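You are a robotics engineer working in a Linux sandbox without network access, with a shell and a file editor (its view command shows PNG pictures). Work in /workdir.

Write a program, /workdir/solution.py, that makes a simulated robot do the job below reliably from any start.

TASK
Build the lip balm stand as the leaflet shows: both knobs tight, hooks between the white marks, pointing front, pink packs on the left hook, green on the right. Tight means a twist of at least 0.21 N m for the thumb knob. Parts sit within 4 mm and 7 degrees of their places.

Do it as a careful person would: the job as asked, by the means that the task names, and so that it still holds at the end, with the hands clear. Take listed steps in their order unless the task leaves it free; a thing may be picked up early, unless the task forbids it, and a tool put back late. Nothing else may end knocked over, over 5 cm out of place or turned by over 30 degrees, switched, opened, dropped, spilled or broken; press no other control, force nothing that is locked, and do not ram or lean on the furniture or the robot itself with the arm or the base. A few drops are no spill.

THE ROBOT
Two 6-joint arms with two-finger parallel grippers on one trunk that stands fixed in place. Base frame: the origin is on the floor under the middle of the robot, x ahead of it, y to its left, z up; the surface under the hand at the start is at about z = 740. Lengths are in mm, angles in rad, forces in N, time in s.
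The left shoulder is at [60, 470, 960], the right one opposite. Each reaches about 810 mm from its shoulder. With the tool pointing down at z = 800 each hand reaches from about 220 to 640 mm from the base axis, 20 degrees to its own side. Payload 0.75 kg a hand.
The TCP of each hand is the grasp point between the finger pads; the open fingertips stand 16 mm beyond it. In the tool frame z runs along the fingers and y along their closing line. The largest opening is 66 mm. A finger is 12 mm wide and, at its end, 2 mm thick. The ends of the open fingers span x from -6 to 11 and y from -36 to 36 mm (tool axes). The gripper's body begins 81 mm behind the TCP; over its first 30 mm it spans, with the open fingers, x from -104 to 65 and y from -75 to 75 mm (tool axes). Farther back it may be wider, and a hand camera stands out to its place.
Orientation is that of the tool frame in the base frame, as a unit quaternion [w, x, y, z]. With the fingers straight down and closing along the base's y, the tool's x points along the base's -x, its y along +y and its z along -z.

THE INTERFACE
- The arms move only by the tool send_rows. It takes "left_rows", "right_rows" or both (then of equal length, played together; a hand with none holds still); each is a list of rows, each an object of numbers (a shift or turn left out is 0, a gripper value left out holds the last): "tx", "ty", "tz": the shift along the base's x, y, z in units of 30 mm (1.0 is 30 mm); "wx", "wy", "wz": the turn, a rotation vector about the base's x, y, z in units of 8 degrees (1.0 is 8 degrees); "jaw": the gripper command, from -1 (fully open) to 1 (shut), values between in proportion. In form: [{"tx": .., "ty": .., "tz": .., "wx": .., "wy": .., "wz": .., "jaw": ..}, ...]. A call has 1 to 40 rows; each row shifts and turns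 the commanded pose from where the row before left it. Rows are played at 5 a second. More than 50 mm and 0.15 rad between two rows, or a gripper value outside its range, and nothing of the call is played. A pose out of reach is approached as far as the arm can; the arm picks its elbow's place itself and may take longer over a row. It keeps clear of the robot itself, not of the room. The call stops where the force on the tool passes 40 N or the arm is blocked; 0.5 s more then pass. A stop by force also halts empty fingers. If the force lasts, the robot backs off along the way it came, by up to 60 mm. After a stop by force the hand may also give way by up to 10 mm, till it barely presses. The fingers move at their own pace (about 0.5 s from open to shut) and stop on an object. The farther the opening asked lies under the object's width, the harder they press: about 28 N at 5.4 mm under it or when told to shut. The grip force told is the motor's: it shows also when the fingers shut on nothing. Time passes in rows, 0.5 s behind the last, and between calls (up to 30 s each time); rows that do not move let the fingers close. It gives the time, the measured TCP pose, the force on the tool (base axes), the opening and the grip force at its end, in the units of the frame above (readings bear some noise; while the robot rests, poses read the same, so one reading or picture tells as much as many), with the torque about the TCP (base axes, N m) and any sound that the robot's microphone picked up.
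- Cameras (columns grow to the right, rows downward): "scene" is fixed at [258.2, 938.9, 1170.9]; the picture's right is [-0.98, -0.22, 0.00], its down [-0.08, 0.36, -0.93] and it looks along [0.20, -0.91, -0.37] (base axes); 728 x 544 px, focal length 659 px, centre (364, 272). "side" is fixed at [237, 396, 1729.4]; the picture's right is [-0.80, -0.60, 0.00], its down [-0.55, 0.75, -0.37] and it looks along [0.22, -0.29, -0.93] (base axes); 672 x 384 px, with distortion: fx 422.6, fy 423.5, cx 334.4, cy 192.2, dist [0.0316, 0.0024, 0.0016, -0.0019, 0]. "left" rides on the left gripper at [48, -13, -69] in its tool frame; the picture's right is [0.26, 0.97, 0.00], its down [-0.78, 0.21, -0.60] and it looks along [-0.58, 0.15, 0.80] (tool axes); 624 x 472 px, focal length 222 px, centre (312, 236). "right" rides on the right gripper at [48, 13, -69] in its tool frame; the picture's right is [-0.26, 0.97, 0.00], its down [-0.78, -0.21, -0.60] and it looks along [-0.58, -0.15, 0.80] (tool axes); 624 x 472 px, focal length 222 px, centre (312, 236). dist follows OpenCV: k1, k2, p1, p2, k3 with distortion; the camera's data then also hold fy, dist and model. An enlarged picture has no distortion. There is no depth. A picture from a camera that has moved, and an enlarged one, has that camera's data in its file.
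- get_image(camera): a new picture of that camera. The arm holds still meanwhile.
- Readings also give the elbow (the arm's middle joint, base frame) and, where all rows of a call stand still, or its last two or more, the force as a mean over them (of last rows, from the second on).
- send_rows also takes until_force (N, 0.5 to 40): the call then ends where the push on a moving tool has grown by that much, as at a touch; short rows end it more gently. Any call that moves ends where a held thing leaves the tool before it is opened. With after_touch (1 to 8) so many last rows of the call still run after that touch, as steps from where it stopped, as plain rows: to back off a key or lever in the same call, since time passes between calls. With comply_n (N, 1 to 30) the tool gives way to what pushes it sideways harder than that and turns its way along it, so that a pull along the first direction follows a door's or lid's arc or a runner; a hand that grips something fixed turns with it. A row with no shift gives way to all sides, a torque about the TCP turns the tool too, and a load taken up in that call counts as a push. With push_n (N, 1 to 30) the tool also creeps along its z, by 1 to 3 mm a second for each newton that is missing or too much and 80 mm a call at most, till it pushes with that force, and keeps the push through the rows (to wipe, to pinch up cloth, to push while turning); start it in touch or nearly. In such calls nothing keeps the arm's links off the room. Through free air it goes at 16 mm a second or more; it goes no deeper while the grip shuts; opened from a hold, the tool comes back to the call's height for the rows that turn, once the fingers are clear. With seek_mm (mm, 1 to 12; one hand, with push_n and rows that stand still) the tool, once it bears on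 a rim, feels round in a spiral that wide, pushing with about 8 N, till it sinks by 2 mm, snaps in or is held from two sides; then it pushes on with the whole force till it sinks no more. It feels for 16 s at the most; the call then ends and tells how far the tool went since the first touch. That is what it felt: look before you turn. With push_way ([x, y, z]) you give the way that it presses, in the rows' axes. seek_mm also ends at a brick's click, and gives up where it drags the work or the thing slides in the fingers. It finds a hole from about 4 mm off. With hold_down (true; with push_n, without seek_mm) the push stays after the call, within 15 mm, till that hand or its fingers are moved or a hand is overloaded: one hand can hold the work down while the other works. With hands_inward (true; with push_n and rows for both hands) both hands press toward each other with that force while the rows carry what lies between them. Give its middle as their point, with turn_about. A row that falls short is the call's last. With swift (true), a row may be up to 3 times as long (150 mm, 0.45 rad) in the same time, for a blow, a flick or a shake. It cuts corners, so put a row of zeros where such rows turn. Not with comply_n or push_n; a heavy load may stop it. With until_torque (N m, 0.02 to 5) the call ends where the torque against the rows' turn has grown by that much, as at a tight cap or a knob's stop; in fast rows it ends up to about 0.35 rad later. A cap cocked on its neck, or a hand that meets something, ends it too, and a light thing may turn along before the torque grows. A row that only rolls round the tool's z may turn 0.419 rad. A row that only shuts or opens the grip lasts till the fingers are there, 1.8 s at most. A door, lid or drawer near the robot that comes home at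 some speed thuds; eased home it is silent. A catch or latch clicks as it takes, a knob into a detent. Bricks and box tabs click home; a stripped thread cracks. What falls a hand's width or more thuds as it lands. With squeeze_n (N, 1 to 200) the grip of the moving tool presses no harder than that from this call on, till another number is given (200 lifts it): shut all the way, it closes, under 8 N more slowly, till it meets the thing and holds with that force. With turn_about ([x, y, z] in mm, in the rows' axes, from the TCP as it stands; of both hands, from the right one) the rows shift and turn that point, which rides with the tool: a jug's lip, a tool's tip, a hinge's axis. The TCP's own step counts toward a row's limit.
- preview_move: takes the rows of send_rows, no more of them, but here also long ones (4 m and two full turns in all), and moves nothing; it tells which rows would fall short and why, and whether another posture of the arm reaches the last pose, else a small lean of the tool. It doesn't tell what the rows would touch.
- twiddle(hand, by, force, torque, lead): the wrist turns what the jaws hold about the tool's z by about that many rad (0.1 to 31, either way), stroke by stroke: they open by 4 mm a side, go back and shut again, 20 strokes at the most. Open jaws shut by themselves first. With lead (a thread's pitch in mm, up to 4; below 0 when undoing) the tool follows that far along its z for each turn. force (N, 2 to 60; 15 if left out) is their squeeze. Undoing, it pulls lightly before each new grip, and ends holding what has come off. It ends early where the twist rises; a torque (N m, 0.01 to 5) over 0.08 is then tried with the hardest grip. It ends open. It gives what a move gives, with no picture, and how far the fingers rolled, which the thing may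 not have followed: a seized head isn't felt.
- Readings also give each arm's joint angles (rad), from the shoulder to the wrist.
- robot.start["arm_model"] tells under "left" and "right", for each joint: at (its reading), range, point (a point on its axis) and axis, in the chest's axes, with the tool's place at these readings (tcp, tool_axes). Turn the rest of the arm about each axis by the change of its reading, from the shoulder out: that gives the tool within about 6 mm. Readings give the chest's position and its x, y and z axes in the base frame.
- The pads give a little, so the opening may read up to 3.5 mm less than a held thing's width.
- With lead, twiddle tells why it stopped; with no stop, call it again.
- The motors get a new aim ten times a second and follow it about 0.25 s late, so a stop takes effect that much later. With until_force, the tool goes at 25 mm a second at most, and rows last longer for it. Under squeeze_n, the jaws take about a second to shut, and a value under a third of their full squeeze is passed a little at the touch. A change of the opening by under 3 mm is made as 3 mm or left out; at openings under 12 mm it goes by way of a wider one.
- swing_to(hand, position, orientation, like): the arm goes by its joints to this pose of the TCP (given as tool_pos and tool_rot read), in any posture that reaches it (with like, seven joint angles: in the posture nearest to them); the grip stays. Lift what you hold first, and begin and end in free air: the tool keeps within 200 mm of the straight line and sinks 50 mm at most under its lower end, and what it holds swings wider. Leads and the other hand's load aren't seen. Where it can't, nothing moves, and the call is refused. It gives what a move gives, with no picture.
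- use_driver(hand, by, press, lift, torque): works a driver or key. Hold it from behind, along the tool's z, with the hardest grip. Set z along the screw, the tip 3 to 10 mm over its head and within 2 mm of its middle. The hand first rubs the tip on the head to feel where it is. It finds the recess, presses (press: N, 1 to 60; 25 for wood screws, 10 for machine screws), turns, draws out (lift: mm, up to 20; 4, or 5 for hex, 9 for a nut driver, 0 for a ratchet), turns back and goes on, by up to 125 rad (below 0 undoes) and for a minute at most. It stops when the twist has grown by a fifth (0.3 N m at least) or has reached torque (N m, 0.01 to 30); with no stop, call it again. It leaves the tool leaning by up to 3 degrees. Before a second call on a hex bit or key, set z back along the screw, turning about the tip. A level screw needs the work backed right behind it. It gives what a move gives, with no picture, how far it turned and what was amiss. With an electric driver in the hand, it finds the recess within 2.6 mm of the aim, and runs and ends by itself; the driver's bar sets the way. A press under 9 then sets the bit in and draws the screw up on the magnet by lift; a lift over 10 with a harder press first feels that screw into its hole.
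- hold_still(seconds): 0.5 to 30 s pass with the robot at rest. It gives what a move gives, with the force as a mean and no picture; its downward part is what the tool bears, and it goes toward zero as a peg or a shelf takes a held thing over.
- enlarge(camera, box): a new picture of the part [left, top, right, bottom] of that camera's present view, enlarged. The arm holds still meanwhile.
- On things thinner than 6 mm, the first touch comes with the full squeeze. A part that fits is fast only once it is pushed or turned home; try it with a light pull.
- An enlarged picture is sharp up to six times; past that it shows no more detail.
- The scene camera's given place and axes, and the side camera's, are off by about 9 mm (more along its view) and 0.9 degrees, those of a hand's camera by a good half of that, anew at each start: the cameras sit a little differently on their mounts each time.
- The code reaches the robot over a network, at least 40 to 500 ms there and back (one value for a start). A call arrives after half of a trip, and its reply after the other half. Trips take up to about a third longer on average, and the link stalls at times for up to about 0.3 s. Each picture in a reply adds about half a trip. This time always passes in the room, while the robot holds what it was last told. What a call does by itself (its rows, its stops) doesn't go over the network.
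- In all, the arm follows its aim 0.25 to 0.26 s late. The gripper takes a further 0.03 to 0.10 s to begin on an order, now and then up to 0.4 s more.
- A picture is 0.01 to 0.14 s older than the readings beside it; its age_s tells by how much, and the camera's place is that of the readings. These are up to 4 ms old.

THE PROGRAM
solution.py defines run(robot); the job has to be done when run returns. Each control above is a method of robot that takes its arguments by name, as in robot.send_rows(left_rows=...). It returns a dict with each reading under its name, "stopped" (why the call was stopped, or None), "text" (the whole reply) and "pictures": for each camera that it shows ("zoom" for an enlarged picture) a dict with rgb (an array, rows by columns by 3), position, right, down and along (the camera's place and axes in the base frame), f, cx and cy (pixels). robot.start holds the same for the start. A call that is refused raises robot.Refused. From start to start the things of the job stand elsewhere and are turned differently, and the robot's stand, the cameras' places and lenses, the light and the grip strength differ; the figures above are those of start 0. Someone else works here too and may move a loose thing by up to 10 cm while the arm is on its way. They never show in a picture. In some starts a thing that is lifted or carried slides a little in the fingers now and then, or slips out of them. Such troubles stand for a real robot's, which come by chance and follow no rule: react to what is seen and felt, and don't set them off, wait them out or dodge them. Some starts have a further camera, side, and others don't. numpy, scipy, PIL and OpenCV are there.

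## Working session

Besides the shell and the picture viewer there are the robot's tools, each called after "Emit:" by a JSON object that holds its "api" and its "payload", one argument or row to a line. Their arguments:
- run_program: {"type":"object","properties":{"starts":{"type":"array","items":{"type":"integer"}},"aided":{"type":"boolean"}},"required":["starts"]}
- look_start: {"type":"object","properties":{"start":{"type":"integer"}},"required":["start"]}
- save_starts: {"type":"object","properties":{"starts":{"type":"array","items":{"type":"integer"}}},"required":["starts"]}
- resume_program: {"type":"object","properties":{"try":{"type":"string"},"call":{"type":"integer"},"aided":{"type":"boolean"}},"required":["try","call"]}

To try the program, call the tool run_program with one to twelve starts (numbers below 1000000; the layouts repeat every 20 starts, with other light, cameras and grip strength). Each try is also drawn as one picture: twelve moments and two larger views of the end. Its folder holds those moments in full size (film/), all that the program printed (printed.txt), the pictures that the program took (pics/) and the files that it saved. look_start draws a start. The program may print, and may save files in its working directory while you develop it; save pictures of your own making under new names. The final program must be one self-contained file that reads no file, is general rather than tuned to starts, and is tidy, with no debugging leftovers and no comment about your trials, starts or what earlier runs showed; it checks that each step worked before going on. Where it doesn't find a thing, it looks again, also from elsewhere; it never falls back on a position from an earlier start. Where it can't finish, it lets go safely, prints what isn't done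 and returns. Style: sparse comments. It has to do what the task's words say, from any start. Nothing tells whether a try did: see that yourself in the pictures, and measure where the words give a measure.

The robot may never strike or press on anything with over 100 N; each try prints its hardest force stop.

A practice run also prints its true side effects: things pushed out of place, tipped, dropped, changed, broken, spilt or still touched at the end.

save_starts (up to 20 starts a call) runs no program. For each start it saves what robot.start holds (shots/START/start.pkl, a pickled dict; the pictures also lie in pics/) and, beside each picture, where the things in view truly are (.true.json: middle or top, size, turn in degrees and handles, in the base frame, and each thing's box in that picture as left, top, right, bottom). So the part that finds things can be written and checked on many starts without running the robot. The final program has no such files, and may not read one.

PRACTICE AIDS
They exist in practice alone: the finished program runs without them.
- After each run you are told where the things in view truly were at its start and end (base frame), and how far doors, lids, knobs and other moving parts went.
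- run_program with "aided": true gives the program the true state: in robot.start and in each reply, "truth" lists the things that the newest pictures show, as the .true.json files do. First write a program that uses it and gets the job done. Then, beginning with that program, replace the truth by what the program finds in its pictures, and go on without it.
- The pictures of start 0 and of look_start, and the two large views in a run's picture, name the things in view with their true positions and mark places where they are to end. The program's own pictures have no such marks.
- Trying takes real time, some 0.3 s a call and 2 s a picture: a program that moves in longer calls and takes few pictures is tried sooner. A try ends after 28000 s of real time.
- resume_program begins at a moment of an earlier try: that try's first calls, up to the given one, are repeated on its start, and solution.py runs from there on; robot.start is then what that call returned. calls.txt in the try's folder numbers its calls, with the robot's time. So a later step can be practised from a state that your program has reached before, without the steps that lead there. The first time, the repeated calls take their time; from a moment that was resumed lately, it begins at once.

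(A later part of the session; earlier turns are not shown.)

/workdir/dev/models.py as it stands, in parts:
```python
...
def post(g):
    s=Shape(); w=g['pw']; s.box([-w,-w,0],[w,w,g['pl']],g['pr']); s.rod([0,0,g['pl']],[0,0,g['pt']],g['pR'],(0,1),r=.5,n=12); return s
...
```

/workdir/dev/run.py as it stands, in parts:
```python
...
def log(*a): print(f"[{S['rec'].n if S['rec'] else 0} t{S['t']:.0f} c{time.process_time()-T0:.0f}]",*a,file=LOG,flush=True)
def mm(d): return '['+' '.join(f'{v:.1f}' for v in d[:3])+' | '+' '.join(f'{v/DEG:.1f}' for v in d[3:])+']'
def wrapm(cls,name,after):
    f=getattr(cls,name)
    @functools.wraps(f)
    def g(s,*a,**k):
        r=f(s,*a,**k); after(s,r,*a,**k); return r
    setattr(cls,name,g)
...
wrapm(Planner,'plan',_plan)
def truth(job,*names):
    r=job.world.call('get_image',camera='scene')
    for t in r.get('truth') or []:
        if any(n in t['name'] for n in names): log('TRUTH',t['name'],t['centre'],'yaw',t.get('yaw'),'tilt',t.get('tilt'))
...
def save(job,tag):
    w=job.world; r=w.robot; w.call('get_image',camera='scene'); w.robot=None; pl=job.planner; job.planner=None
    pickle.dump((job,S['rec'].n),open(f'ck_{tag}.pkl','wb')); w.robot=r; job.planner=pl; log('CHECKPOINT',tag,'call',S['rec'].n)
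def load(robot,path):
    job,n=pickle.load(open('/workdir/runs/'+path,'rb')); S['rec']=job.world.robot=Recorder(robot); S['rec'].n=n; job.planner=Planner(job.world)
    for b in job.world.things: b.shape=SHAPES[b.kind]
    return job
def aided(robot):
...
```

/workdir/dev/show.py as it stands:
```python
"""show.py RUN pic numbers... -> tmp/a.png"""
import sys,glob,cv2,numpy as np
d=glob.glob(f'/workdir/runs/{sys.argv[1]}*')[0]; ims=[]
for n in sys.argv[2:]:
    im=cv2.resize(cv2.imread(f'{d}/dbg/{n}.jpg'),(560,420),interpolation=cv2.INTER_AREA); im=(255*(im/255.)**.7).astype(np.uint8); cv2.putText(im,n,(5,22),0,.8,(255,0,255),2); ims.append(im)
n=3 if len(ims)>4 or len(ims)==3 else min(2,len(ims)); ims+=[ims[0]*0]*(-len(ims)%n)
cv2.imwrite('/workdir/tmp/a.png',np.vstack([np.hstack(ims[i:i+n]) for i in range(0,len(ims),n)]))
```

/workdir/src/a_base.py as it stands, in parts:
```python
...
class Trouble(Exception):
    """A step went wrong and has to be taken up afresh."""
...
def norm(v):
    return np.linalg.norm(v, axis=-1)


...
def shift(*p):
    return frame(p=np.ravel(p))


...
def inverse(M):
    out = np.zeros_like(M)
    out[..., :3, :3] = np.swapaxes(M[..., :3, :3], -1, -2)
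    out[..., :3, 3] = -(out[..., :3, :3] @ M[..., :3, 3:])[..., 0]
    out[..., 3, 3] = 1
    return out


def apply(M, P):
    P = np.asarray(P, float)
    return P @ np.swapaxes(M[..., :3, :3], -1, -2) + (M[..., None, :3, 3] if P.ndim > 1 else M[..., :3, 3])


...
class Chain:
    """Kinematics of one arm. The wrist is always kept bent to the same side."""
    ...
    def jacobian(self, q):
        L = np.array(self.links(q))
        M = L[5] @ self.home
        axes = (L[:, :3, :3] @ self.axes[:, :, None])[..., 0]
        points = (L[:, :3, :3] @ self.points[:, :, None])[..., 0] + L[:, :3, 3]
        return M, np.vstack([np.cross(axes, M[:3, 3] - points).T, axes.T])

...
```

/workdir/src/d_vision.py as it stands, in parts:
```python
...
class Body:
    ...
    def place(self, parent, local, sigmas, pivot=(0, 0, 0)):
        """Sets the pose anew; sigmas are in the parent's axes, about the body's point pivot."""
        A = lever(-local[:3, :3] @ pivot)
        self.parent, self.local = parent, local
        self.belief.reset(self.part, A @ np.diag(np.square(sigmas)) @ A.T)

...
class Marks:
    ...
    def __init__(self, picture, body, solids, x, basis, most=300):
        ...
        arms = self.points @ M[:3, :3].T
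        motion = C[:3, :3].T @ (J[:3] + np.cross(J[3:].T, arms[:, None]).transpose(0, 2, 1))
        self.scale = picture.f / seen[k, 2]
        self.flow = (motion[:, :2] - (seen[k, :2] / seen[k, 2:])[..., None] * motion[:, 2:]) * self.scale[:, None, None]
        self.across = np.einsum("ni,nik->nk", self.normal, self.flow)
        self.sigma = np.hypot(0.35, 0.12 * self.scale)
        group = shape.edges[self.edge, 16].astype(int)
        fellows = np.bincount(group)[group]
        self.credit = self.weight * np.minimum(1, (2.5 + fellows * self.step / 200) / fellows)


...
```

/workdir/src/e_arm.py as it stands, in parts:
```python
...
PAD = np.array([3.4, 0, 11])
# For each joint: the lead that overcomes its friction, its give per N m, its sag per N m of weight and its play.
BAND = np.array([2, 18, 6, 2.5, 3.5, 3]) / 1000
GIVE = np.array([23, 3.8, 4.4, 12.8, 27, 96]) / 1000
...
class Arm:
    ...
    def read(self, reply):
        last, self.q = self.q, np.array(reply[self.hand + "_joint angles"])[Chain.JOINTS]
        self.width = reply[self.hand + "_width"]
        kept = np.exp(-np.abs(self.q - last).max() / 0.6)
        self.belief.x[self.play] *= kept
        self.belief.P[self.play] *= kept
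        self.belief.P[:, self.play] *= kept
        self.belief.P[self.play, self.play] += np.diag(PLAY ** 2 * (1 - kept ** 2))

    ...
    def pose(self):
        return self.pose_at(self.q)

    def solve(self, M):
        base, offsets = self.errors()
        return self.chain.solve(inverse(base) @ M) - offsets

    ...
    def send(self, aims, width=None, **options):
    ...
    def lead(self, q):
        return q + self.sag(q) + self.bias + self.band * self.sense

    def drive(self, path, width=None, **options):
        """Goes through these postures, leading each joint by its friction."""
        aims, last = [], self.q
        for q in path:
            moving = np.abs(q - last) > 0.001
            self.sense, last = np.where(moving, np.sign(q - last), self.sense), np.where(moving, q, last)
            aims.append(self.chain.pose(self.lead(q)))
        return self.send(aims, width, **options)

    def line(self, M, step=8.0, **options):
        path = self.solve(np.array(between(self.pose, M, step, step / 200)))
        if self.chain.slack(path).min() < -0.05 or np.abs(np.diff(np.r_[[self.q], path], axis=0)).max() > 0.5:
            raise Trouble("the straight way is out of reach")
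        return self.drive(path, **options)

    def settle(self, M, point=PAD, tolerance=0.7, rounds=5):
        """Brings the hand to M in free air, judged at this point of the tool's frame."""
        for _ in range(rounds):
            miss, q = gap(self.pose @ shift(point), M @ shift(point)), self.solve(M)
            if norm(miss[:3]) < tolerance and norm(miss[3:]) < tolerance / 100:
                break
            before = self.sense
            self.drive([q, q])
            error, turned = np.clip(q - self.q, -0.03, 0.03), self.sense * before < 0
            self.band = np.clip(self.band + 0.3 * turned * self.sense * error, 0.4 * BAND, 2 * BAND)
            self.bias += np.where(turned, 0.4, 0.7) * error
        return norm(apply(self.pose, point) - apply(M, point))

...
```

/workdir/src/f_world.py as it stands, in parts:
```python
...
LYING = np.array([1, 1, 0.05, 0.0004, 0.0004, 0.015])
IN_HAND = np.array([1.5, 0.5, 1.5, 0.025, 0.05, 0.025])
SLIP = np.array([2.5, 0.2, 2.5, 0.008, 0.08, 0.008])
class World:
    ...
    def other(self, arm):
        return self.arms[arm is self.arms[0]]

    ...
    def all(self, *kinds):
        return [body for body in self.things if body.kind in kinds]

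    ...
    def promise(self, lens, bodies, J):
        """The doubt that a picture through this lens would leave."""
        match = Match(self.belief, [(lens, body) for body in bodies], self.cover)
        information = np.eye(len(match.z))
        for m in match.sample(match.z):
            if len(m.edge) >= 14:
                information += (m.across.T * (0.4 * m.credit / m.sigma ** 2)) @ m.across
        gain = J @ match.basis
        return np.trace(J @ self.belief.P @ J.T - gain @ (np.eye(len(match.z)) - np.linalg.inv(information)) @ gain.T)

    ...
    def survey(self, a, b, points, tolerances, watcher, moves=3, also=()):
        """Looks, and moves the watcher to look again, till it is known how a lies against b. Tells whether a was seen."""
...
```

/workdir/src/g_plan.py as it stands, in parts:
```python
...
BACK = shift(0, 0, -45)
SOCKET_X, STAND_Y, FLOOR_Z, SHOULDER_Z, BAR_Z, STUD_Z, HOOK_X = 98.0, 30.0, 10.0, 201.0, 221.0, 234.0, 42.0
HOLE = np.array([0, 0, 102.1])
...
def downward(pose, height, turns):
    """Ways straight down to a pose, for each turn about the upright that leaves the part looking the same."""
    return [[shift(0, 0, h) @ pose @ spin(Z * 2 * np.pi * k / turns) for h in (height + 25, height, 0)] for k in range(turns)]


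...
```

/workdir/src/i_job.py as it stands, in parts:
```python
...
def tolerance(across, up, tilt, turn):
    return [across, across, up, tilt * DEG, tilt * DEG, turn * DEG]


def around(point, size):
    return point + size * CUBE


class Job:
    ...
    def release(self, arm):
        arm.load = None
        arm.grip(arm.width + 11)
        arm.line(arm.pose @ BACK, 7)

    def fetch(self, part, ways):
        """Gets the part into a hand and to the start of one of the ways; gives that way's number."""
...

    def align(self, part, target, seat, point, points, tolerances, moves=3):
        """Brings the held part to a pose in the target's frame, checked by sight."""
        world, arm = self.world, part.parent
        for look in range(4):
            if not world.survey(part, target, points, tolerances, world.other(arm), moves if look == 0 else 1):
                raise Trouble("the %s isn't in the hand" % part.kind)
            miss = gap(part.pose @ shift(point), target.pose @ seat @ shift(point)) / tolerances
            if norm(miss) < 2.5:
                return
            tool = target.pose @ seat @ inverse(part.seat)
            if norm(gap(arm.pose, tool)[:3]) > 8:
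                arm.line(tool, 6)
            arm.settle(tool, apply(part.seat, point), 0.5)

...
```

Emit:
{"api": "run_program", "payload": {
  "starts": [3],
  "aided": true
}}

```text
start 3: the program ran to its end; ended at 83 s after 64 calls; force stops 0; side effects: wj post0 is still touched; picture: runs/015_start3/film.png
truly, at the start (base frame, mm): stand foot middle [468.0, 99.0, 764.0], turned -86.0 degrees; square post middle [470.0, 267.0, 748.0], turned -87.0 degrees; square post middle [431.0, 354.0, 748.0], turned -77.0 degrees; cross bar middle [295.0, 93.0, 750.0], turned -72.0 degrees; display hook middle [543.0, -118.0, 787.0], turned -89.0 degrees; lip balm pack middle [344.0, -121.0, 801.0], turned -89.0 degrees; lip balm pack middle [410.0, -204.0, 801.0], turned -89.0 degrees; display hook middle [544.0, -202.0, 787.0], turned -89.0 degrees; lip balm pack middle [346.0, -205.0, 801.0], turned -89.0 degrees; lip balm pack middle [409.0, -120.0, 801.0], turned -89.0 degrees; thumb knob middle [317.0, 244.0, 750.0], turned -8.0 degrees; thumb knob middle [269.0, 395.0, 750.0], turned 10.0 degrees; lotion pump middle [348.0, 434.0, 815.0], turned 0.0 degrees; lotion pump middle [423.0, 434.0, 815.0], turned 0.0 degrees; lotion pump middle [498.0, 434.0, 815.0], turned 0.0 degrees; pump rack middle [423.0, 440.0, 785.0], turned -90.0 degrees
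truly, at the end (base frame, mm): stand foot middle [468.0, 99.0, 764.0], turned -86.0 degrees; square post middle [504.0, 3.0, 864.0], turned -175.0 degrees; square post middle [431.0, 354.0, 748.0], turned -77.0 degrees; cross bar middle [295.0, 93.0, 750.0], turned -72.0 degrees; display hook middle [543.0, -118.0, 787.0], turned -89.0 degrees; lip balm pack middle [344.0, -121.0, 801.0], turned -89.0 degrees; lip balm pack middle [410.0, -204.0, 801.0], turned -89.0 degrees; display hook middle [544.0, -202.0, 787.0], turned -89.0 degrees; lip balm pack middle [346.0, -205.0, 801.0], turned -89.0 degrees; lip balm pack middle [409.0, -120.0, 801.0], turned -89.0 degrees; thumb knob middle [317.0, 244.0, 750.0], turned -8.0 degrees; thumb knob middle [269.0, 395.0, 750.0], turned 10.0 degrees; parts block middle [467.0, -161.0, 768.0], turned -89.0 degrees; stand leaflet middle [710.0, 195.0, 873.0], turned -89.0 degrees; lotion pump middle [498.0, 434.0, 815.0], turned 0.0 degrees; lotion pump middle [423.0, 434.0, 815.0], turned 0.0 degrees
```

```bash
cd /workdir; cat runs/015_start3/log.txt | cut -c1-170; tail -2 runs/015_start3/calls.txt | cut -c1-200
```

```text
[1 t2 c0]  grip left 36 -> 36.1
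[2 t2 c0]   pic1 left x2.6 fingera q0.90 n292 z2.5 d[2.2 -0.9 -9.7 | 0.1 0.3 -0.1]
[3 t4 c0]  grip left 64 -> 63.9
[4 t4 c1]   pic2 left x2.2 fingera q0.91 n238 z1.0 d[0.1 0.1 -0.6 | -0.0 0.0 -0.0]
[5 t6 c1]  grip right 36 -> 36.1
[6 t6 c1]   pic3 right x2.6 fingera q0.91 n277 z2.5 d[0.1 0.9 2.0 | 0.2 -0.7 -0.3]
[7 t8 c1]  grip right 64 -> 63.9
[8 t8 c1]   pic4 right x2.5 fingera q0.93 n242 z0.9 d[0.1 0.2 -0.7 | 0.0 -0.0 -0.0]
[9 t8 c1]   pic5 left x1.0 foot q0.78 n308 z0.8 d[-5.2 -2.4 -3.7 | -0.1 -0.9 -0.2]
[10 t8 c1]   pic6 right x1.0 foot q0.65 n390 z2.2 d[-5.3 -6.9 3.9 | -1.3 0.3 -2.2]
[11 t8 c2]   pic7 scene x1.4 foot q0.86 n695 z4.7 d[14.1 5.3 0.7 | -0.2 0.8 0.1]
[11 t8 c2] plan post 2.0 left at[  0.   0. 125.] z[0. 1. 0.] y[-1.  0.  0.]
[12 t14 c2]  travel left [485. 267. 803.] err [-1.0 -0.4 -1.3 | 0.2 0.2 -0.3]
[13 t14 c2]   pic8 left x1.5 post q0.76 n264 z1.7 d[0.6 0.2 1.7 | 0.0 0.2 -0.3]
[13 t14 c2]  survey post True sigma [0.6 0.3 0.7 | 0.2 0.2 0.2]
[17 t20 c2]  settle left [0.1 -1.1 0.1 | -0.0 0.0 0.0]
[18 t20 c2]   pic9 left x2.4 post q0.85 n290 z0.5 d[-0.1 -0.1 -0.3 | 0.0 -0.1 0.1]
[19 t20 c3]   pic10 scene x6.0 post q0.81 n248 z1.9 d[-1.8 0.6 -1.6 | 0.0 0.1 0.0]
[19 t20 c3]  survey post True sigma [0.9 0.2 0.6 | 0.2 0.2 0.2]
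[23 t26 c3]  settle left [-1.3 0.3 0.3 | 0.2 0.3 0.1]
[25 t28 c3]  settle left [-1.0 -0.7 -1.4 | -0.1 0.1 -0.2]
[26 t30 c3]  grip left 0 -> 15.2
[29 t43 c3]  travel left [505.  14. 952.] err [0.8 1.0 -0.3 | 0.3 -0.3 0.2]
[30 t43 c3]   pic11 scene x2.1 foot q0.79 n287 z1.1 d[0.0 0.0 0.1 | -0.0 -0.0 0.0]
[30 t43 c3]   pic11 scene x2.1 post q0.75 n240 z2.7 d[-0.5 -5.1 -4.4 | -4.2 -1.2 0.5]
[31 t43 c3]   pic12 left x1.2 post q0.39 n256 z2.7 d[1.6 -0.8 -2.3 | 0.3 -0.1 0.1]
[31 t43 c3]   pic12 left x1.2 post q0.69 n243 z1.7 d[-0.1 4.3 2.4 | 7.7 1.0 2.1]
[32 t46 c4]  travel right [ 437.  -63. 1075.] err [0.5 -0.8 -2.0 | -0.3 0.2 -0.1]
[33 t46 c4]   pic13 right x2.5 foot q0.66 n196 z3.4 d[1.0 0.5 0.6 | 0.1 0.2 -0.2]
[33 t46 c4]   pic13 right x2.5 post q0.18 n255 z3.0 d[-1.2 -1.7 -1.0 | -0.6 -0.4 -0.5]
[33 t46 c4]   pic13 right x2.5 post q0.74 n238 z3.1 d[-2.0 -8.8 8.1 | -2.4 -3.4 -2.8]
[33 t46 c4]  survey post True sigma [0.4 0.3 0.5 | 0.1 0.2 0.5]
[34 t46 c4]   pic14 scene x6.0 foot q0.79 n294 z1.1 d[-0.0 -0.0 -0.0 | -0.0 0.0 0.0]
[34 t46 c4]   pic14 scene x6.0 post q0.66 n108 z2.7 d[-0.7 -0.2 -0.3 | -0.0 -0.7 -0.4]
[34 t46 c4]  survey post True sigma [0.1 0.2 0.2 | 0.1 0.1 0.4]
[40 t55 c4]  settle left [-0.6 -0.3 -1.1 | 0.1 0.1 -0.3]
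[41 t55 c4]   pic15 right x5.8 foot q0.56 n249 z2.5 d[0.1 -0.4 -0.4 | 0.1 -0.0 0.0]
[41 t55 c4]   pic15 right x5.8 post q0.70 n188 z2.0 d[-0.1 0.2 -0.5 | -0.3 -0.5 0.3]
[41 t55 c4]  survey post True sigma [0.1 0.1 0.3 | 0.1 0.1 0.3]
[46 t62 c4]  settle left [-1.2 -0.7 0.6 | -0.3 0.4 0.2]
[47 t62 c4]   pic16 scene x6.0 foot q0.82 n256 z0.6 d[-0.0 -0.0 -0.0 | -0.0 0.0 0.0]
[47 t62 c4]   pic16 scene x6.0 post q0.67 n192 z2.2 d[0.4 -0.0 0.1 | -0.0 -0.3 -0.1]
[47 t62 c4]  survey post True sigma [0.1 0.2 0.2 | 0.1 0.1 0.2]
[52 t68 c4]  settle left [-0.5 0.7 -1.2 | 0.1 0.5 0.2]
[53 t68 c4]   pic17 right x5.8 foot q0.57 n249 z5.2 d[0.9 0.5 0.1 | -0.0 0.1 0.0]
[53 t68 c4]   pic17 right x5.8 post q0.68 n187 z2.8 d[0.2 0.6 -0.2 | -0.2 -0.2 0.1]
[53 t68 c4]  survey post True sigma [0.1 0.1 0.2 | 0.1 0.1 0.2]
[54 t68 c5] TRUTH stand foot [468.0, 99.0, 764.0] yaw -86.0 tilt 0
[54 t68 c5] TRUTH square post [505.0, 3.0, 904.0] yaw -175.0 tilt 1
[54 t68 c5] TRUTH square post [431.0, 354.0, 748.0] yaw -77.0 tilt 90
[55 t68 c5] CHECKPOINT hover call 55
[56 t71 c5] 40 [0.0 0.7 41.2 | 0.3 -0.1 0.1] [1.1, -0.1, 2.2]
[57 t72 c5] 37 [0.4 1.1 38.6 | 0.5 -0.0 0.2] [-10.6, 6.3, 3.4]
[58 t74 c5] 33 [1.0 0.8 37.4 | 0.3 -0.2 0.1] [-12.8, 8.1, 6.4]
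[59 t76 c5] 25 [1.6 2.1 29.3 | 0.5 -0.4 0.2] [-9.7, 4.8, 4.4]
[60 t78 c5] 12 [0.5 1.3 14.4 | 0.7 -0.2 0.1] [-10.8, 4.7, 5.4]
[61 t80 c5] 2 [0.1 0.9 3.0 | 0.6 -0.1 0.1] [-12.6, 6.4, 5.5]
[62 t82 c5] -3 [0.2 1.5 3.3 | 0.5 -0.2 0.2] [-12.1, 7.0, 7.1]
[63 t82 c5] TRUTH square post [504.0, 3.0, 864.0] yaw -175.0 tilt 0
[63 t82 c5] TRUTH square post [431.0, 354.0, 748.0] yaw -77.0 tilt 90
[64 t82 c5] shot right pic 18
63 82.0 s get_image
64 82.4 s enlarge
```

```bash
cd /workdir; python3 dev/show.py 015_start3 11 12 13 14 15 17
```

```text
(no output)
```

View /workdir/tmp/a.png

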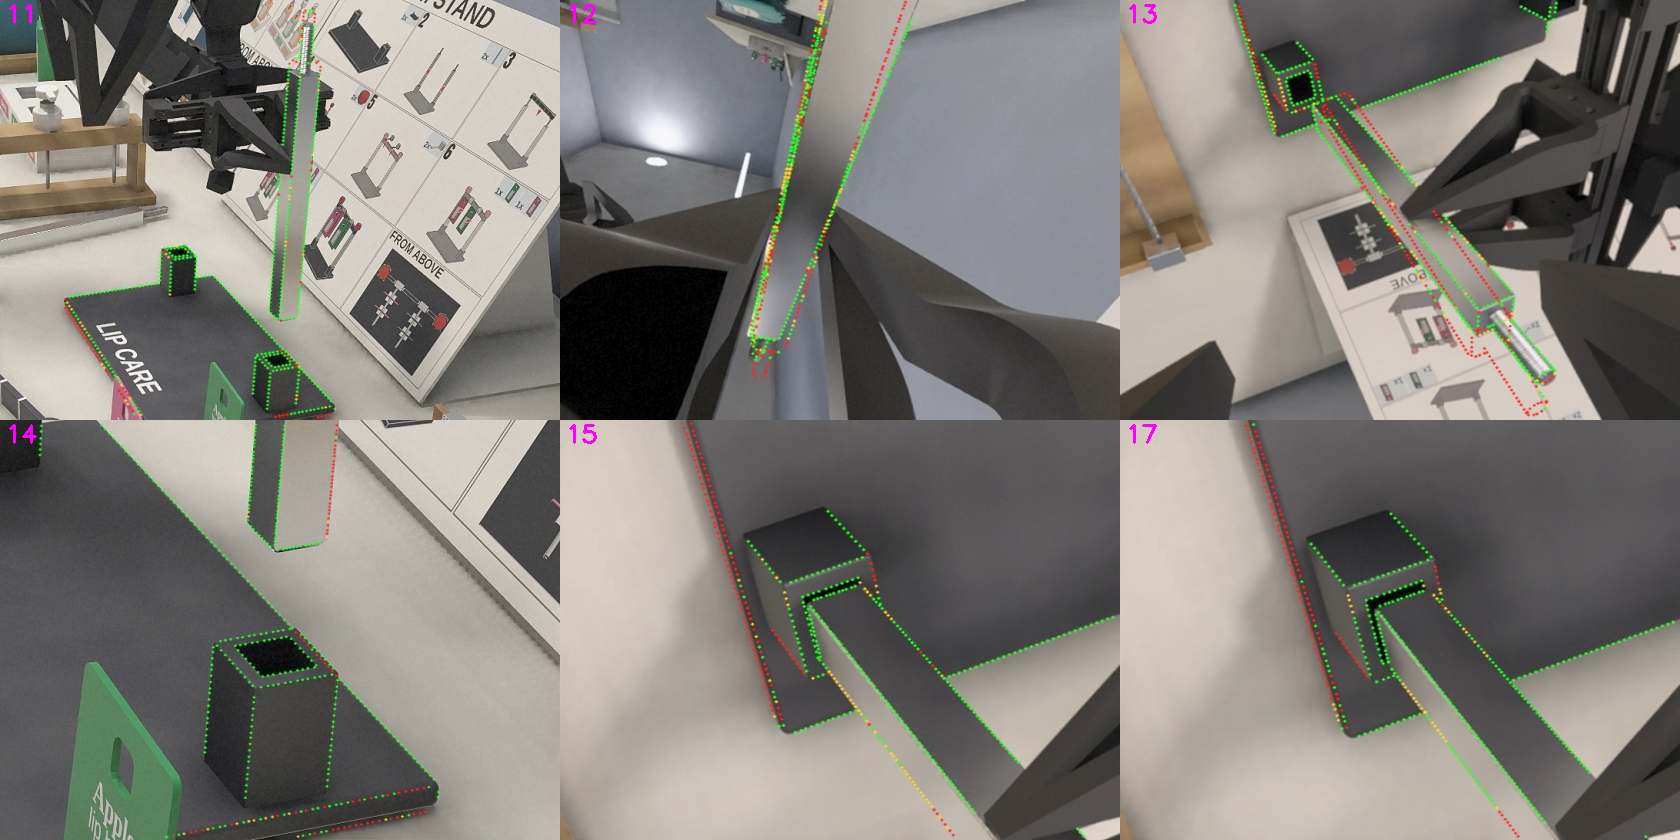

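```bash
cd /workdir/dev; export OMP_NUM_THREADS=1; python3 - <<'E'
from tools import *
np.set_printoptions(precision=1)
job,n=pickle.load(open('../runs/015_start3/ck_hover.pkl','rb'))
S=inverse(job.post.seat); print('grip at',apply(S,PAD),'z',S[:3,2]*57,'y',S[:3,1]*57)
D=[d for d in pickle.load(open('../runs/015_start3/servo.pkl','rb')) if d[0]=='left']; c=job.world.arms[0].chain; last=D[0]
for d in D[3:]:
    J=c.jacobian(d[1])[1]; tau=J.T@np.r_[np.array(d[4])/1000,d[5]]
    print(d[8],d[7],'dcmd',(d[2]-last[2])*1e3,'dq',(d[1]-last[1])*1e3,'lead',(d[2]-d[1]-d[6])*1e3,'tau',tau); last=d
E
```

```text
grip at [  0.4   3.4 124.7] z [-0.5 57.  -0.2] y [-57.   -0.5  -0.6]
14 5 dcmd [-305.   406.7  133.8   15.  -547.4 -250.2] dq [-304.  396.  124.   14. -543. -257.] lead [-1.  13.5  8.2  0.7 -4.2  6.7] tau [-0.1 -2.3 -2.  -0.  -0.3  0. ]
15 2 dcmd [  4. -36.  -0.  -5.   0.  -0.] dq [ 0.  0.  2. -5. -1.  4.] lead [  3.  -22.5   6.2   0.7  -3.1   2.7] tau [ 0.1  0.4 -3.1  0.  -2.1 -0. ]
16 2 dcmd [ 1.3 -2.3  0.   5.3  7.9 -7. ] dq [ 2. -2.  2.  0.  3. -4.] lead [  2.4 -22.9   4.2   6.    1.7  -0.3] tau [-0.2  1.2 -0.7 -0.1 -1.1 -0. ]
17 2 dcmd [ -0.1  -0.9 -13.4   2.   -7.2   6.3] dq [ 2.  0. -5.  3.  0.  5.] lead [  0.3 -23.8  -4.2   5.   -5.4   1. ] tau [ 0.1  3.4  2.6 -0.1  0.8 -0.1]
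20 3 dcmd [ -0.3  62.2  20.8   1.  -36.2  -7.2] dq [  0.  27.   7.   7. -38.  -5.] lead [-0.  11.5  9.4 -1.  -3.5 -1.3] tau [-0.3 -2.3 -1.9  0.  -0.3  0.1]
21 2 dcmd [  0. -38.  -0.  -5.   7.  -0.] dq [ 0.  1.  1. -7.  5. -2.] lead [  0.  -27.5   8.4   1.   -1.5   0.7] tau [ 0.   1.4 -1.8  0.1 -2.   0. ]
22 2 dcmd [-0.6 -2.9  2.3  5.1 -7.4  4.4] dq [ 0. -3.  2.  7. -5.  0.] lead [ -0.6 -27.4   8.7  -0.9  -3.9   5.2] tau [ 0.1  0.7 -3.7 -0.1 -2.5 -0.1]
23 2 dcmd [-0.6 -0.8  0.9 -5.6  5.   1.4] dq [ 0. -2.  2. -7.  7.  6.] lead [ -1.2 -26.3   7.6   0.5  -5.9   0.6] tau [-0.3  0.8 -2.5 -0.2 -1.9 -0. ]
24 2 dcmd [ -0.6  49.6  -0.4   2.4 -14.2  -7. ] dq [  0.  12.   0.  -2. -13.  -2.] lead [-1.9 11.4  7.1  4.9 -7.2 -4.4] tau [ 0.1 -1.6 -0.4  0.1  0.5  0. ]
25 2 dcmd [ -0.6 -40.7  -0.5   2.1  -0.8  -1.4] dq [ 0. -1.  2.  7. -5. -7.] lead [ -2.5 -28.4   4.7  -0.   -3.    1.2] tau [-0.3  0.7 -2.6 -0.1 -1.9 -0. ]
26 3 dcmd [0. 0. 0. 0. 0. 0.] dq [-2. -2.  0.  0.  0.  0.] lead [ -0.5 -26.4   4.7  -0.   -2.9   1.2] tau [ 0.4 -0.9 -2.6  0.2 -1.6  0. ]
27 8 dcmd [ -1.7 -92.4 -20.1   0.9 103.8  -1.1] dq [  0. -91.  -7.  -3.  98.   2.] lead [ -2.2 -28.1  -8.    3.9   2.8  -1.9] tau [0.  3.6 2.4 0.  0.1 0. ]
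28 40 dcmd [   97.6   222.5  -149.7  1959.3   124.9 -2786.2] dq [   94.    72.  -187.  1881.    66. -2644.] lead [   1.4  125.    30.6   77.3   58.3 -144.1] tau [-0.4 -1.7 -1.6  0.6 -0.4 -0. ]
29 3 dcmd [0. 0. 0. 0. 0. 0.] dq [   2.  110.   28.   74.   53. -149.] lead [-0.6 15.2  2.   3.7  4.7  4.9] tau [-0.2 -1.4 -1.3  0.4 -0.4 -0. ]
35 6 dcmd [  5.6  68.3 -23.   29.5  17.9 -55.6] dq [  2.  68.  -9.  28.  15. -52.] lead [  3.   15.7 -12.3   5.4   7.3   1.3] tau [ 2.  -2.1  1.2 -0.9  1.8 -0. ]
36 2 dcmd [-0.  -0.  -0.   0.   0.   0.1] dq [1. 1. 0. 0. 0. 0.] lead [  2.   14.6 -12.3   5.4   7.4   1.4] tau [ 1.6 -1.8  1.2 -0.9  1.6 -0. ]
37 2 dcmd [ 2.5  0.8 -3.9  2.3  4.1 -0.5] dq [ 4.  0. -2.  1.  0.  0.] lead [  0.5  15.5 -14.2   6.7  11.5   0.9] tau [ 0.5 -1.3  0.4 -0.4  1.  -0.1]
38 2 dcmd [-0.3  0.8 -2.5  1.6  4.1 -0.5] dq [ 0.  0.  0.  9.  4. -5.] lead [  0.3  16.3 -16.7  -0.7  11.6   5.4] tau [ 1.3 -1.   1.6 -1.   1.4 -0.1]
39 2 dcmd [-0.3  0.8 -2.5 -8.5  1.3  8.4] dq [ 0.  2. -7. -3.  3.  1.] lead [ -0.   15.1 -12.2  -6.2   9.9  12.8] tau [ 1.2 -1.3  0.9 -0.5  1.1  0.1]
40 2 dcmd [-0.3 -0.6 12.6 -2.6 -4.3  2.3] dq [ 0.  2.  0. -9.  0.  7.] lead [-0.3 12.5  0.3  0.2  5.6  8.1] tau [ 0.8 -1.9  0.1 -0.1  0.9  0. ]
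42 2 dcmd [  1.5 -45.7  11.2  21.   -8.  -16.7] dq [ 0. -2.  6. 14. -5. -8.] lead [  1.2 -31.3   5.5   7.2   2.6  -0.7] tau [-2.5  5.   0.7  0.1 -2.5 -0. ]
43 2 dcmd [ 1.  -3.3  4.3  1.8 -2.4 -1.7] dq [ 0. -5.  3.  0.  0.  0.] lead [  2.1 -29.7   6.8   9.    0.2  -2.4] tau [-2.6  4.6  0.1  0.4 -2.7 -0. ]
44 2 dcmd [ 1.   0.2  2.2  1.8 -2.4 -1.7] dq [ 0.  0.  2.  2. -2. -2.] lead [  3.1 -29.5   7.1   8.8  -0.2  -2.1] tau [-2.5  4.8  0.3  0.3 -2.7 -0. ]
45 2 dcmd [ 1.   0.2  0.8  0.4 -1.  -0.3] dq [ 2.  0.  0.  1.  0. -4.] lead [  2.  -29.4   7.9   8.2  -1.2   1.6] tau [-2.3  4.   0.1  0.3 -2.3 -0. ]
46 2 dcmd [-0.4  0.2  0.8 -0.3 -1.  11.3] dq [ 1. -2.  7.  9. -1.  4.] lead [  0.6 -27.2   1.7  -1.   -1.1   8.9] tau [-1.7  3.9  0.6  0.  -1.8 -0.1]
48 2 dcmd [ -6.9  45.6 -19.3 -19.7   7.5   3.1] dq [ -3.   5.  -7. -17.   1.   7.] lead [ -3.4  13.4 -10.6  -3.8   5.4   5. ] tau [ 2.5 -1.5  1.2 -0.8  2.1  0.1]
49 2 dcmd [  0.5 -42.9  -1.3   7.8   1.5 -11.4] dq [ 0. -5.  0.  1.  0. -9.] lead [ -2.9 -24.5 -11.9   3.    6.9   2.6] tau [ 0.2  4.7  2.6 -1.  -1.  -0. ]
50 2 dcmd [ 0.5 42.2 -1.3  0.7  1.5  9.1] dq [ 0.  0. -4.  0.  2.  2.] lead [-2.4 17.7 -9.2  3.7  6.5  9.7] tau [ 2.  -2.3  0.9 -0.7  2.   0. ]
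51 2 dcmd [ 0.5  2.4 14.8  0.7  0.2  2.1] dq [0. 9. 0. 0. 4. 3.] lead [-1.9 11.1  5.6  4.4  2.6  8.8] tau [ 0.8 -1.5 -1.1  0.2 -0.1 -0.1]
52 2 dcmd [  0.5 -45.7   1.5   0.7  -8.1  -0. ] dq [ 0. -5.  4.  2. -6.  6.] lead [ -1.5 -29.6   3.1   3.2   0.5   2.8] tau [-2.6  4.9  0.4  0.2 -2.6 -0.1]
56 2 dcmd [  6.3  46.7   2.4   6.8  -0.1 -19.8] dq [  2.   1.   5.   9.   0. -20.] lead [ 2.9 16.1  0.5  1.   0.3  3. ] tau [-0.5 -1.3 -0.9  0.3  0.1 -0. ]
57 3 dcmd [  0.    6.7 -16.1   2.4   6.4  -5.3] dq [ 1.  6. -2.  3.  0. -8.] lead [  1.9  16.8 -13.7   0.4   6.7   5.7] tau [ 1.9 -1.4  1.3 -1.   1.5 -0.1]
58 3 dcmd [-4.7  9.  -2.1  3.1  2.9  0.4] dq [ 0.  5. -3.  2.  4.  0.] lead [ -2.8  20.9 -12.8   1.6   5.6   6.1] tau [ 2.  -2.9  1.  -0.9  2.   0. ]
59 7 dcmd [  0.   18.3  -4.8   6.    5.8 -21. ] dq [  0.  21.  -7.  11.   7. -20.] lead [ -2.8  18.3 -10.7  -3.3   4.4   5.1] tau [ 2.2 -2.1  0.6 -0.5  1.9  0.1]
60 9 dcmd [  0.   30.4  -9.5   9.2   9.1 -21. ] dq [  0.  30.  -4.   7.   9. -27.] lead [ -2.8  18.7 -16.4  -1.1   4.4  11.1] tau [ 2.6 -2.3  0.7 -0.8  1.8 -0. ]
61 7 dcmd [  0.   24.   -8.7   6.6   6.8 -15.2] dq [  0.  26.  -8.   7.   7. -16.] lead [ -2.8  16.7 -17.2  -1.4   4.2  11.8] tau [ 2.7 -2.1  1.2 -1.   2.  -0. ]
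62 3 dcmd [ 0.  12.2 -4.8 -3.9  3.3  0.1] dq [-1.  1. -2.  1.  1.  2.] lead [ -1.8  27.9 -20.   -6.3   6.5   9.9] tau [ 2.2 -3.   0.7 -0.7  2.2  0.1]
```

```bash
cd /workdir; export OMP_NUM_THREADS=1
python3 - <<'E'
s=open('src/e_arm.py').read()
s=s.replace('''        last, self.q = self.q, np.array(reply[self.hand + "_joint angles"])[Chain.JOINTS]
        self.width = reply[self.hand + "_width"]
''','''        # The joints are told more coarsely than the tool's place.
        q = np.array(reply[self.hand + "_joint angles"])[Chain.JOINTS]
        M, J = self.chain.jacobian(q)
        fine = J[:3].T @ np.linalg.solve(J[:3] @ J[:3].T + 4e4 * np.eye(3), reply[self.hand + "_tool_pos"] - M[:3, 3])
        last, self.q, self.width = self.q, q + fine, reply[self.hand + "_width"]
''')
s=s.replace("def settle(self, M, point=PAD, tolerance=0.7, rounds=5):","def settle(self, M, point=PAD, tolerance=1.0, rounds=3):")
s=s.replace('''    def drive(self, path, width=None, **options):
        """Goes through these postures, leading each joint by its friction."""
        aims, last = [], self.q
        for q in path:
            moving = np.abs(q - last) > 0.001
            self.sense, last = np.where(moving, np.sign(q - last), self.sense), np.where(moving, q, last)
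            aims.append(self.chain.pose(self.lead(q)))
        return self.send(aims, width, **options)
''','''    def drive(self, path, width=None, force=0 * Z, point=PAD, **options):
        """Goes through these postures, leading each joint by its friction and by its share of a force at point."""
        aims, last = [], self.q
        for q, F in zip(path, np.broadcast_to(force, (len(path), 3))):
            moving = np.abs(q - last) > 0.001
            self.sense, last = np.where(moving, np.sign(q - last), self.sense), np.where(moving, q, last)
            M, J = self.chain.jacobian(q)
            aims.append(self.chain.pose(self.lead(q) + GIVE * (J.T @ np.r_[F, np.cross(M[:3, :3] @ point, F)]) / 1000))
        return self.send(aims, width, **options)

    def press(self, force, point=PAD):
        """Presses where the hand is, and eases off again."""
        ramp = np.array([0.2, 0.4, 0.6, 0.8, 1, 1, 1])[:, None]
        self.drive([self.q] * len(ramp), force=ramp * force, point=point)
        self.drive([self.q] * 3, force=np.array([[0.6], [0.3], [0]]) * force, point=point)
''')
s=s.replace('''        for _ in range(rounds):
            miss, q = gap(self.pose @ shift(point), M @ shift(point)), self.solve(M)
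            if norm(miss[:3]) < tolerance and norm(miss[3:]) < tolerance / 100:''','''        for _ in range(rounds):
            miss, q = gap(self.pose @ shift(point), M @ shift(point)), self.solve(M)
            if norm(miss[:3]) < tolerance and norm(miss[3:]) < tolerance / 70:''')
s=s.replace("self.band = np.clip(self.band + 0.3 * turned","self.band = np.clip(self.band + 0.2 * turned").replace("np.where(turned, 0.4, 0.7) * error","np.where(turned, 0.3, 0.5) * error")
s=s.replace("BAND = np.array([2, 18, 6, 2.5, 3.5, 3]) / 1000","BAND = np.array([1.5, 20, 7.5, 2, 3, 2.5]) / 1000")
open('src/e_arm.py','w').write(s)

s=open('src/d_vision.py').read()
s=s.replace("self.credit = self.weight * np.minimum(1, (2.5 + fellows * self.step / 200) / fellows)","self.credit = self.weight * np.minimum(0.7, (0.9 + fellows * self.step / 500) / fellows)")
open('src/d_vision.py','w').write(s)
s=open('src/f_world.py').read()
s=s.replace("(0.4 * m.credit / m.sigma ** 2)","(0.6 * m.credit / m.sigma ** 2)").replace("IN_HAND = np.array([1.5, 0.5, 1.5,","IN_HAND = np.array([1.5, 0.5, 2.5,")
open('src/f_world.py','w').write(s)
s=open('src/g_plan.py').read()
s=s.replace("98.0, 30.0, 10.0, 201.0, 221.0, 234.0, 42.0","98.0, 30.0, 12.0, 203.0, 223.0, 236.0, 42.0")
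open('src/g_plan.py','w').write(s)

s=open('src/i_job.py').read()
s=s[:s.index("    def align(")]+'''    def align(self, part, target, seat, point, points, tolerances, also=()):
        """Brings the held part to a pose in the target's frame, checked by sight."""
        world, arm = self.world, part.parent
        for look in range(3):
            if not world.survey(part, target, points, tolerances, world.other(arm), 1 if look else 3, also):
                raise Trouble("the %s isn't in the hand" % part.kind)
            miss = gap(part.pose @ shift(point), target.pose @ seat @ shift(point))
            if norm(miss[:3]) < 2.5 and norm(miss[3:]) < 1.2 * DEG and look:
                return
            tool = target.pose @ seat @ inverse(part.seat)
            if norm(gap(arm.pose, tool)[:3]) > 6:
                arm.line(tool, 6)
            arm.settle(tool, apply(part.seat, point))

    def height(self, part, target, seat):
        return apply(inverse(target.pose @ seat), part.pose[:3, 3])[2]

    def sink(self, part, target, seat, rim, point=0 * Z, stir=1.8):
        """Lowers the held part past a rim that lies this high over its seat, stirring if it catches there."""
        arm = part.parent

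        def tool(*offset):
            return target.pose @ seat @ shift(*offset) @ inverse(part.seat)

        arm.line(tool(0, 0, rim - 6), 2)
        for radius in (0.6 * stir, stir, 1.5 * stir):
            if self.height(part, target, seat) < rim - 3.5:
                break
            turns = np.linspace(0, 4 * np.pi, 17)
            ring = [tool(radius * np.cos(a), radius * np.sin(a), rim - 3) for a in turns] + [tool(0, 0, rim - 6)]
            arm.drive(arm.solve(np.array(ring)), force=-4 * Z, point=apply(part.seat, point))
        if self.height(part, target, seat) > rim - 3.5:
            arm.line(tool(0, 0, rim + 6), 3)
            return False
        arm.line(tool(0, 0, -2), 3)
        return True

    def leave(self, part, target, seat, sigmas):
        """Lets go of a part that now rests on the target."""
        arm = part.parent
        part.place(target, seat, sigmas)
        self.release(arm)

    def set_post(self, post, side):
        world, foot = self.world, self.world.all("foot")[0]
        ways = downward(shift(side * SOCKET_X, STAND_Y, FLOOR_Z), 48, 4)
        seat = ways[self.fetch(post, [foot.pose @ way for way in ways])][-1]
        arm, mouth = post.parent, apply(foot.pose, [side * SOCKET_X, STAND_Y, 48])
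        whole = np.r_[apply(post.pose, post.shape.corners), around(mouth, 20)]
        if not world.survey(post, foot, whole, tolerance(1.5, 1.5, 0.7, 2), world.other(arm)):
            raise Trouble("the post isn't in the hand")
        for _ in range(4):
            self.align(post, foot, shift(0, 0, 41) @ seat, 0 * Z, around(mouth + 8 * Z, 24), tolerance(0.6, 1, 1, 1.5))
            if self.sink(post, foot, seat, 36):
                break
        else:
            raise Trouble("the post doesn't go into its socket")
        return seat

    def set_bar(self, bar):
        world, foot = self.world, self.world.all("foot")[0]
        ways = downward(shift(0, STAND_Y, SHOULDER_Z), 42, 2)
        seat = ways[self.fetch(bar, [foot.pose @ way for way in ways])][-1]
        arm, posts = bar.parent, world.all("post")
        studs = [apply(post.pose, 224 * Z) for post in posts]
        if not world.survey(bar, foot, np.r_[around(studs[0], 40), around(studs[1], 40)], tolerance(1, 1.5, 1, 1), world.other(arm), 3, posts):
            raise Trouble("the bar isn't in the hand")
        for _ in range(4):
            self.align(bar, foot, shift(0, 0, 38) @ seat, 0 * Z, np.r_[around(studs[0], 25), around(studs[1], 25)], tolerance(0.6, 1, 1, 0.4), posts)
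            if self.sink(bar, foot, seat, 33):
                break
        else:
            raise Trouble("the bar doesn't go onto the studs")
        return seat
'''
open('src/i_job.py','w').write(s)
s=open('dev/run.py').read()
s=s.replace("def truth(job","""wrapm(Job,'height',lambda j,r,part,target,seat:log('  at',mm(gap(target.pose@seat,part.pose)),S['rec'].last[part.parent.hand+'_ft_force'] if part.parent in j.world.arms else ''))
wrapm(Job,'sink',lambda j,r,part,target,seat,*a,**k:log(' sink',r,mm(gap(target.pose@seat,part.pose))))
def truth(job""")
open('dev/run.py','w').write(s)
E
cat > solution.py <<'E'
import sys; sys.path.insert(0,'/workdir/dev')
from run import *
@guarded
def run(robot):
    job=aided(robot); w=job.world; foot=w.all('foot')[0]
    posts=sorted(w.all('post'),key=lambda p:p.pose[1,3])
    sides=sorted((-1,1),key=lambda s:-norm(apply(foot.pose,[s*98,30,0])-w.arms[0].chain.shoulder))
    for post,side in zip(posts,sides):
        seat=job.set_post(post,side); arm=post.parent; truth(job,'post'); q=arm.q
        for F in (0,10,20,30):
            arm.drive([q]*5,force=-F*Z); log('push',F,S['rec'].last[arm.hand+'_mean force'],mm(gap(foot.pose@seat,post.pose)))
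        arm.drive([q]*3); truth(job,'post')
        job.leave(post,foot,seat,[.3,.3,2,.008,.008,.02]); w.survey(post,foot,apply(post.pose,post.shape.corners),tolerance(.5,.5,1,2),w.other(arm),1); log('seated',mm(gap(seat,post.seat)))
    save(job,'posts')
    bar=w.all('bar')[0]; seat=job.set_bar(bar); truth(job,'bar','post'); bar.parent.press(-15*Z); job.leave(bar,foot,seat,[.5,.5,2,.01,.01,.005]); truth(job,'bar','post')
    save(job,'bar')
E
```

```text
(no output)
```

Emit:
{"api": "run_program", "payload": {
  "starts": [13],
  "aided": true
}}

```text
start 13: the program ran to its end; ended at 157 s after 114 calls; force stops 0; side effects: none; picture: runs/016_start13/film.png
truly, at the start (base frame, mm): stand foot middle [481.0, 138.0, 764.0], turned -90.0 degrees; square post middle [525.0, 284.0, 748.0], turned -88.0 degrees; square post middle [522.0, 413.0, 748.0], turned -101.0 degrees; cross bar middle [329.0, 123.0, 750.0], turned 94.0 degrees; display hook middle [526.0, -94.0, 787.0], turned -104.0 degrees; lip balm pack middle [333.0, -46.0, 801.0], turned -104.0 degrees; lip balm pack middle [376.0, -143.0, 801.0], turned -104.0 degrees; display hook middle [505.0, -175.0, 787.0], turned -104.0 degrees; lip balm pack middle [313.0, -127.0, 801.0], turned -104.0 degrees; lip balm pack middle [396.0, -61.0, 801.0], turned -104.0 degrees; thumb knob middle [371.0, 328.0, 750.0], turned -58.0 degrees; thumb knob middle [322.0, 397.0, 750.0], turned -138.0 degrees; parts block middle [441.0, -116.0, 768.0], turned -104.0 degrees; lotion pump middle [398.0, 484.0, 815.0], turned 0.0 degrees; lotion pump middle [473.0, 484.0, 815.0], turned 0.0 degrees; lotion pump middle [548.0, 484.0, 815.0], turned 0.0 degrees
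truly, at the end (base frame, mm): stand foot middle [481.0, 138.0, 764.0], turned -90.0 degrees; square post middle [510.0, 40.0, 864.0], turned 180.0 degrees; square post middle [511.0, 236.0, 864.0], turned 180.0 degrees; cross bar middle [510.0, 139.0, 952.0], turned 90.0 degrees; display hook middle [526.0, -94.0, 787.0], turned -104.0 degrees; lip balm pack middle [333.0, -46.0, 801.0], turned -104.0 degrees; lip balm pack middle [376.0, -143.0, 801.0], turned -104.0 degrees; display hook middle [505.0, -175.0, 787.0], turned -104.0 degrees; lip balm pack middle [313.0, -127.0, 801.0], turned -104.0 degrees; lip balm pack middle [396.0, -61.0, 801.0], turned -104.0 degrees; thumb knob middle [371.0, 328.0, 750.0], turned -58.0 degrees; thumb knob middle [322.0, 397.0, 750.0], turned -138.0 degrees; parts block middle [441.0, -116.0, 768.0], turned -104.0 degrees; stand leaflet middle [757.0, 184.0, 873.0], turned -91.0 degrees; lotion pump middle [473.0, 484.0, 815.0], turned 0.0 degrees; lotion pump middle [548.0, 484.0, 815.0], turned 0.0 degrees
```

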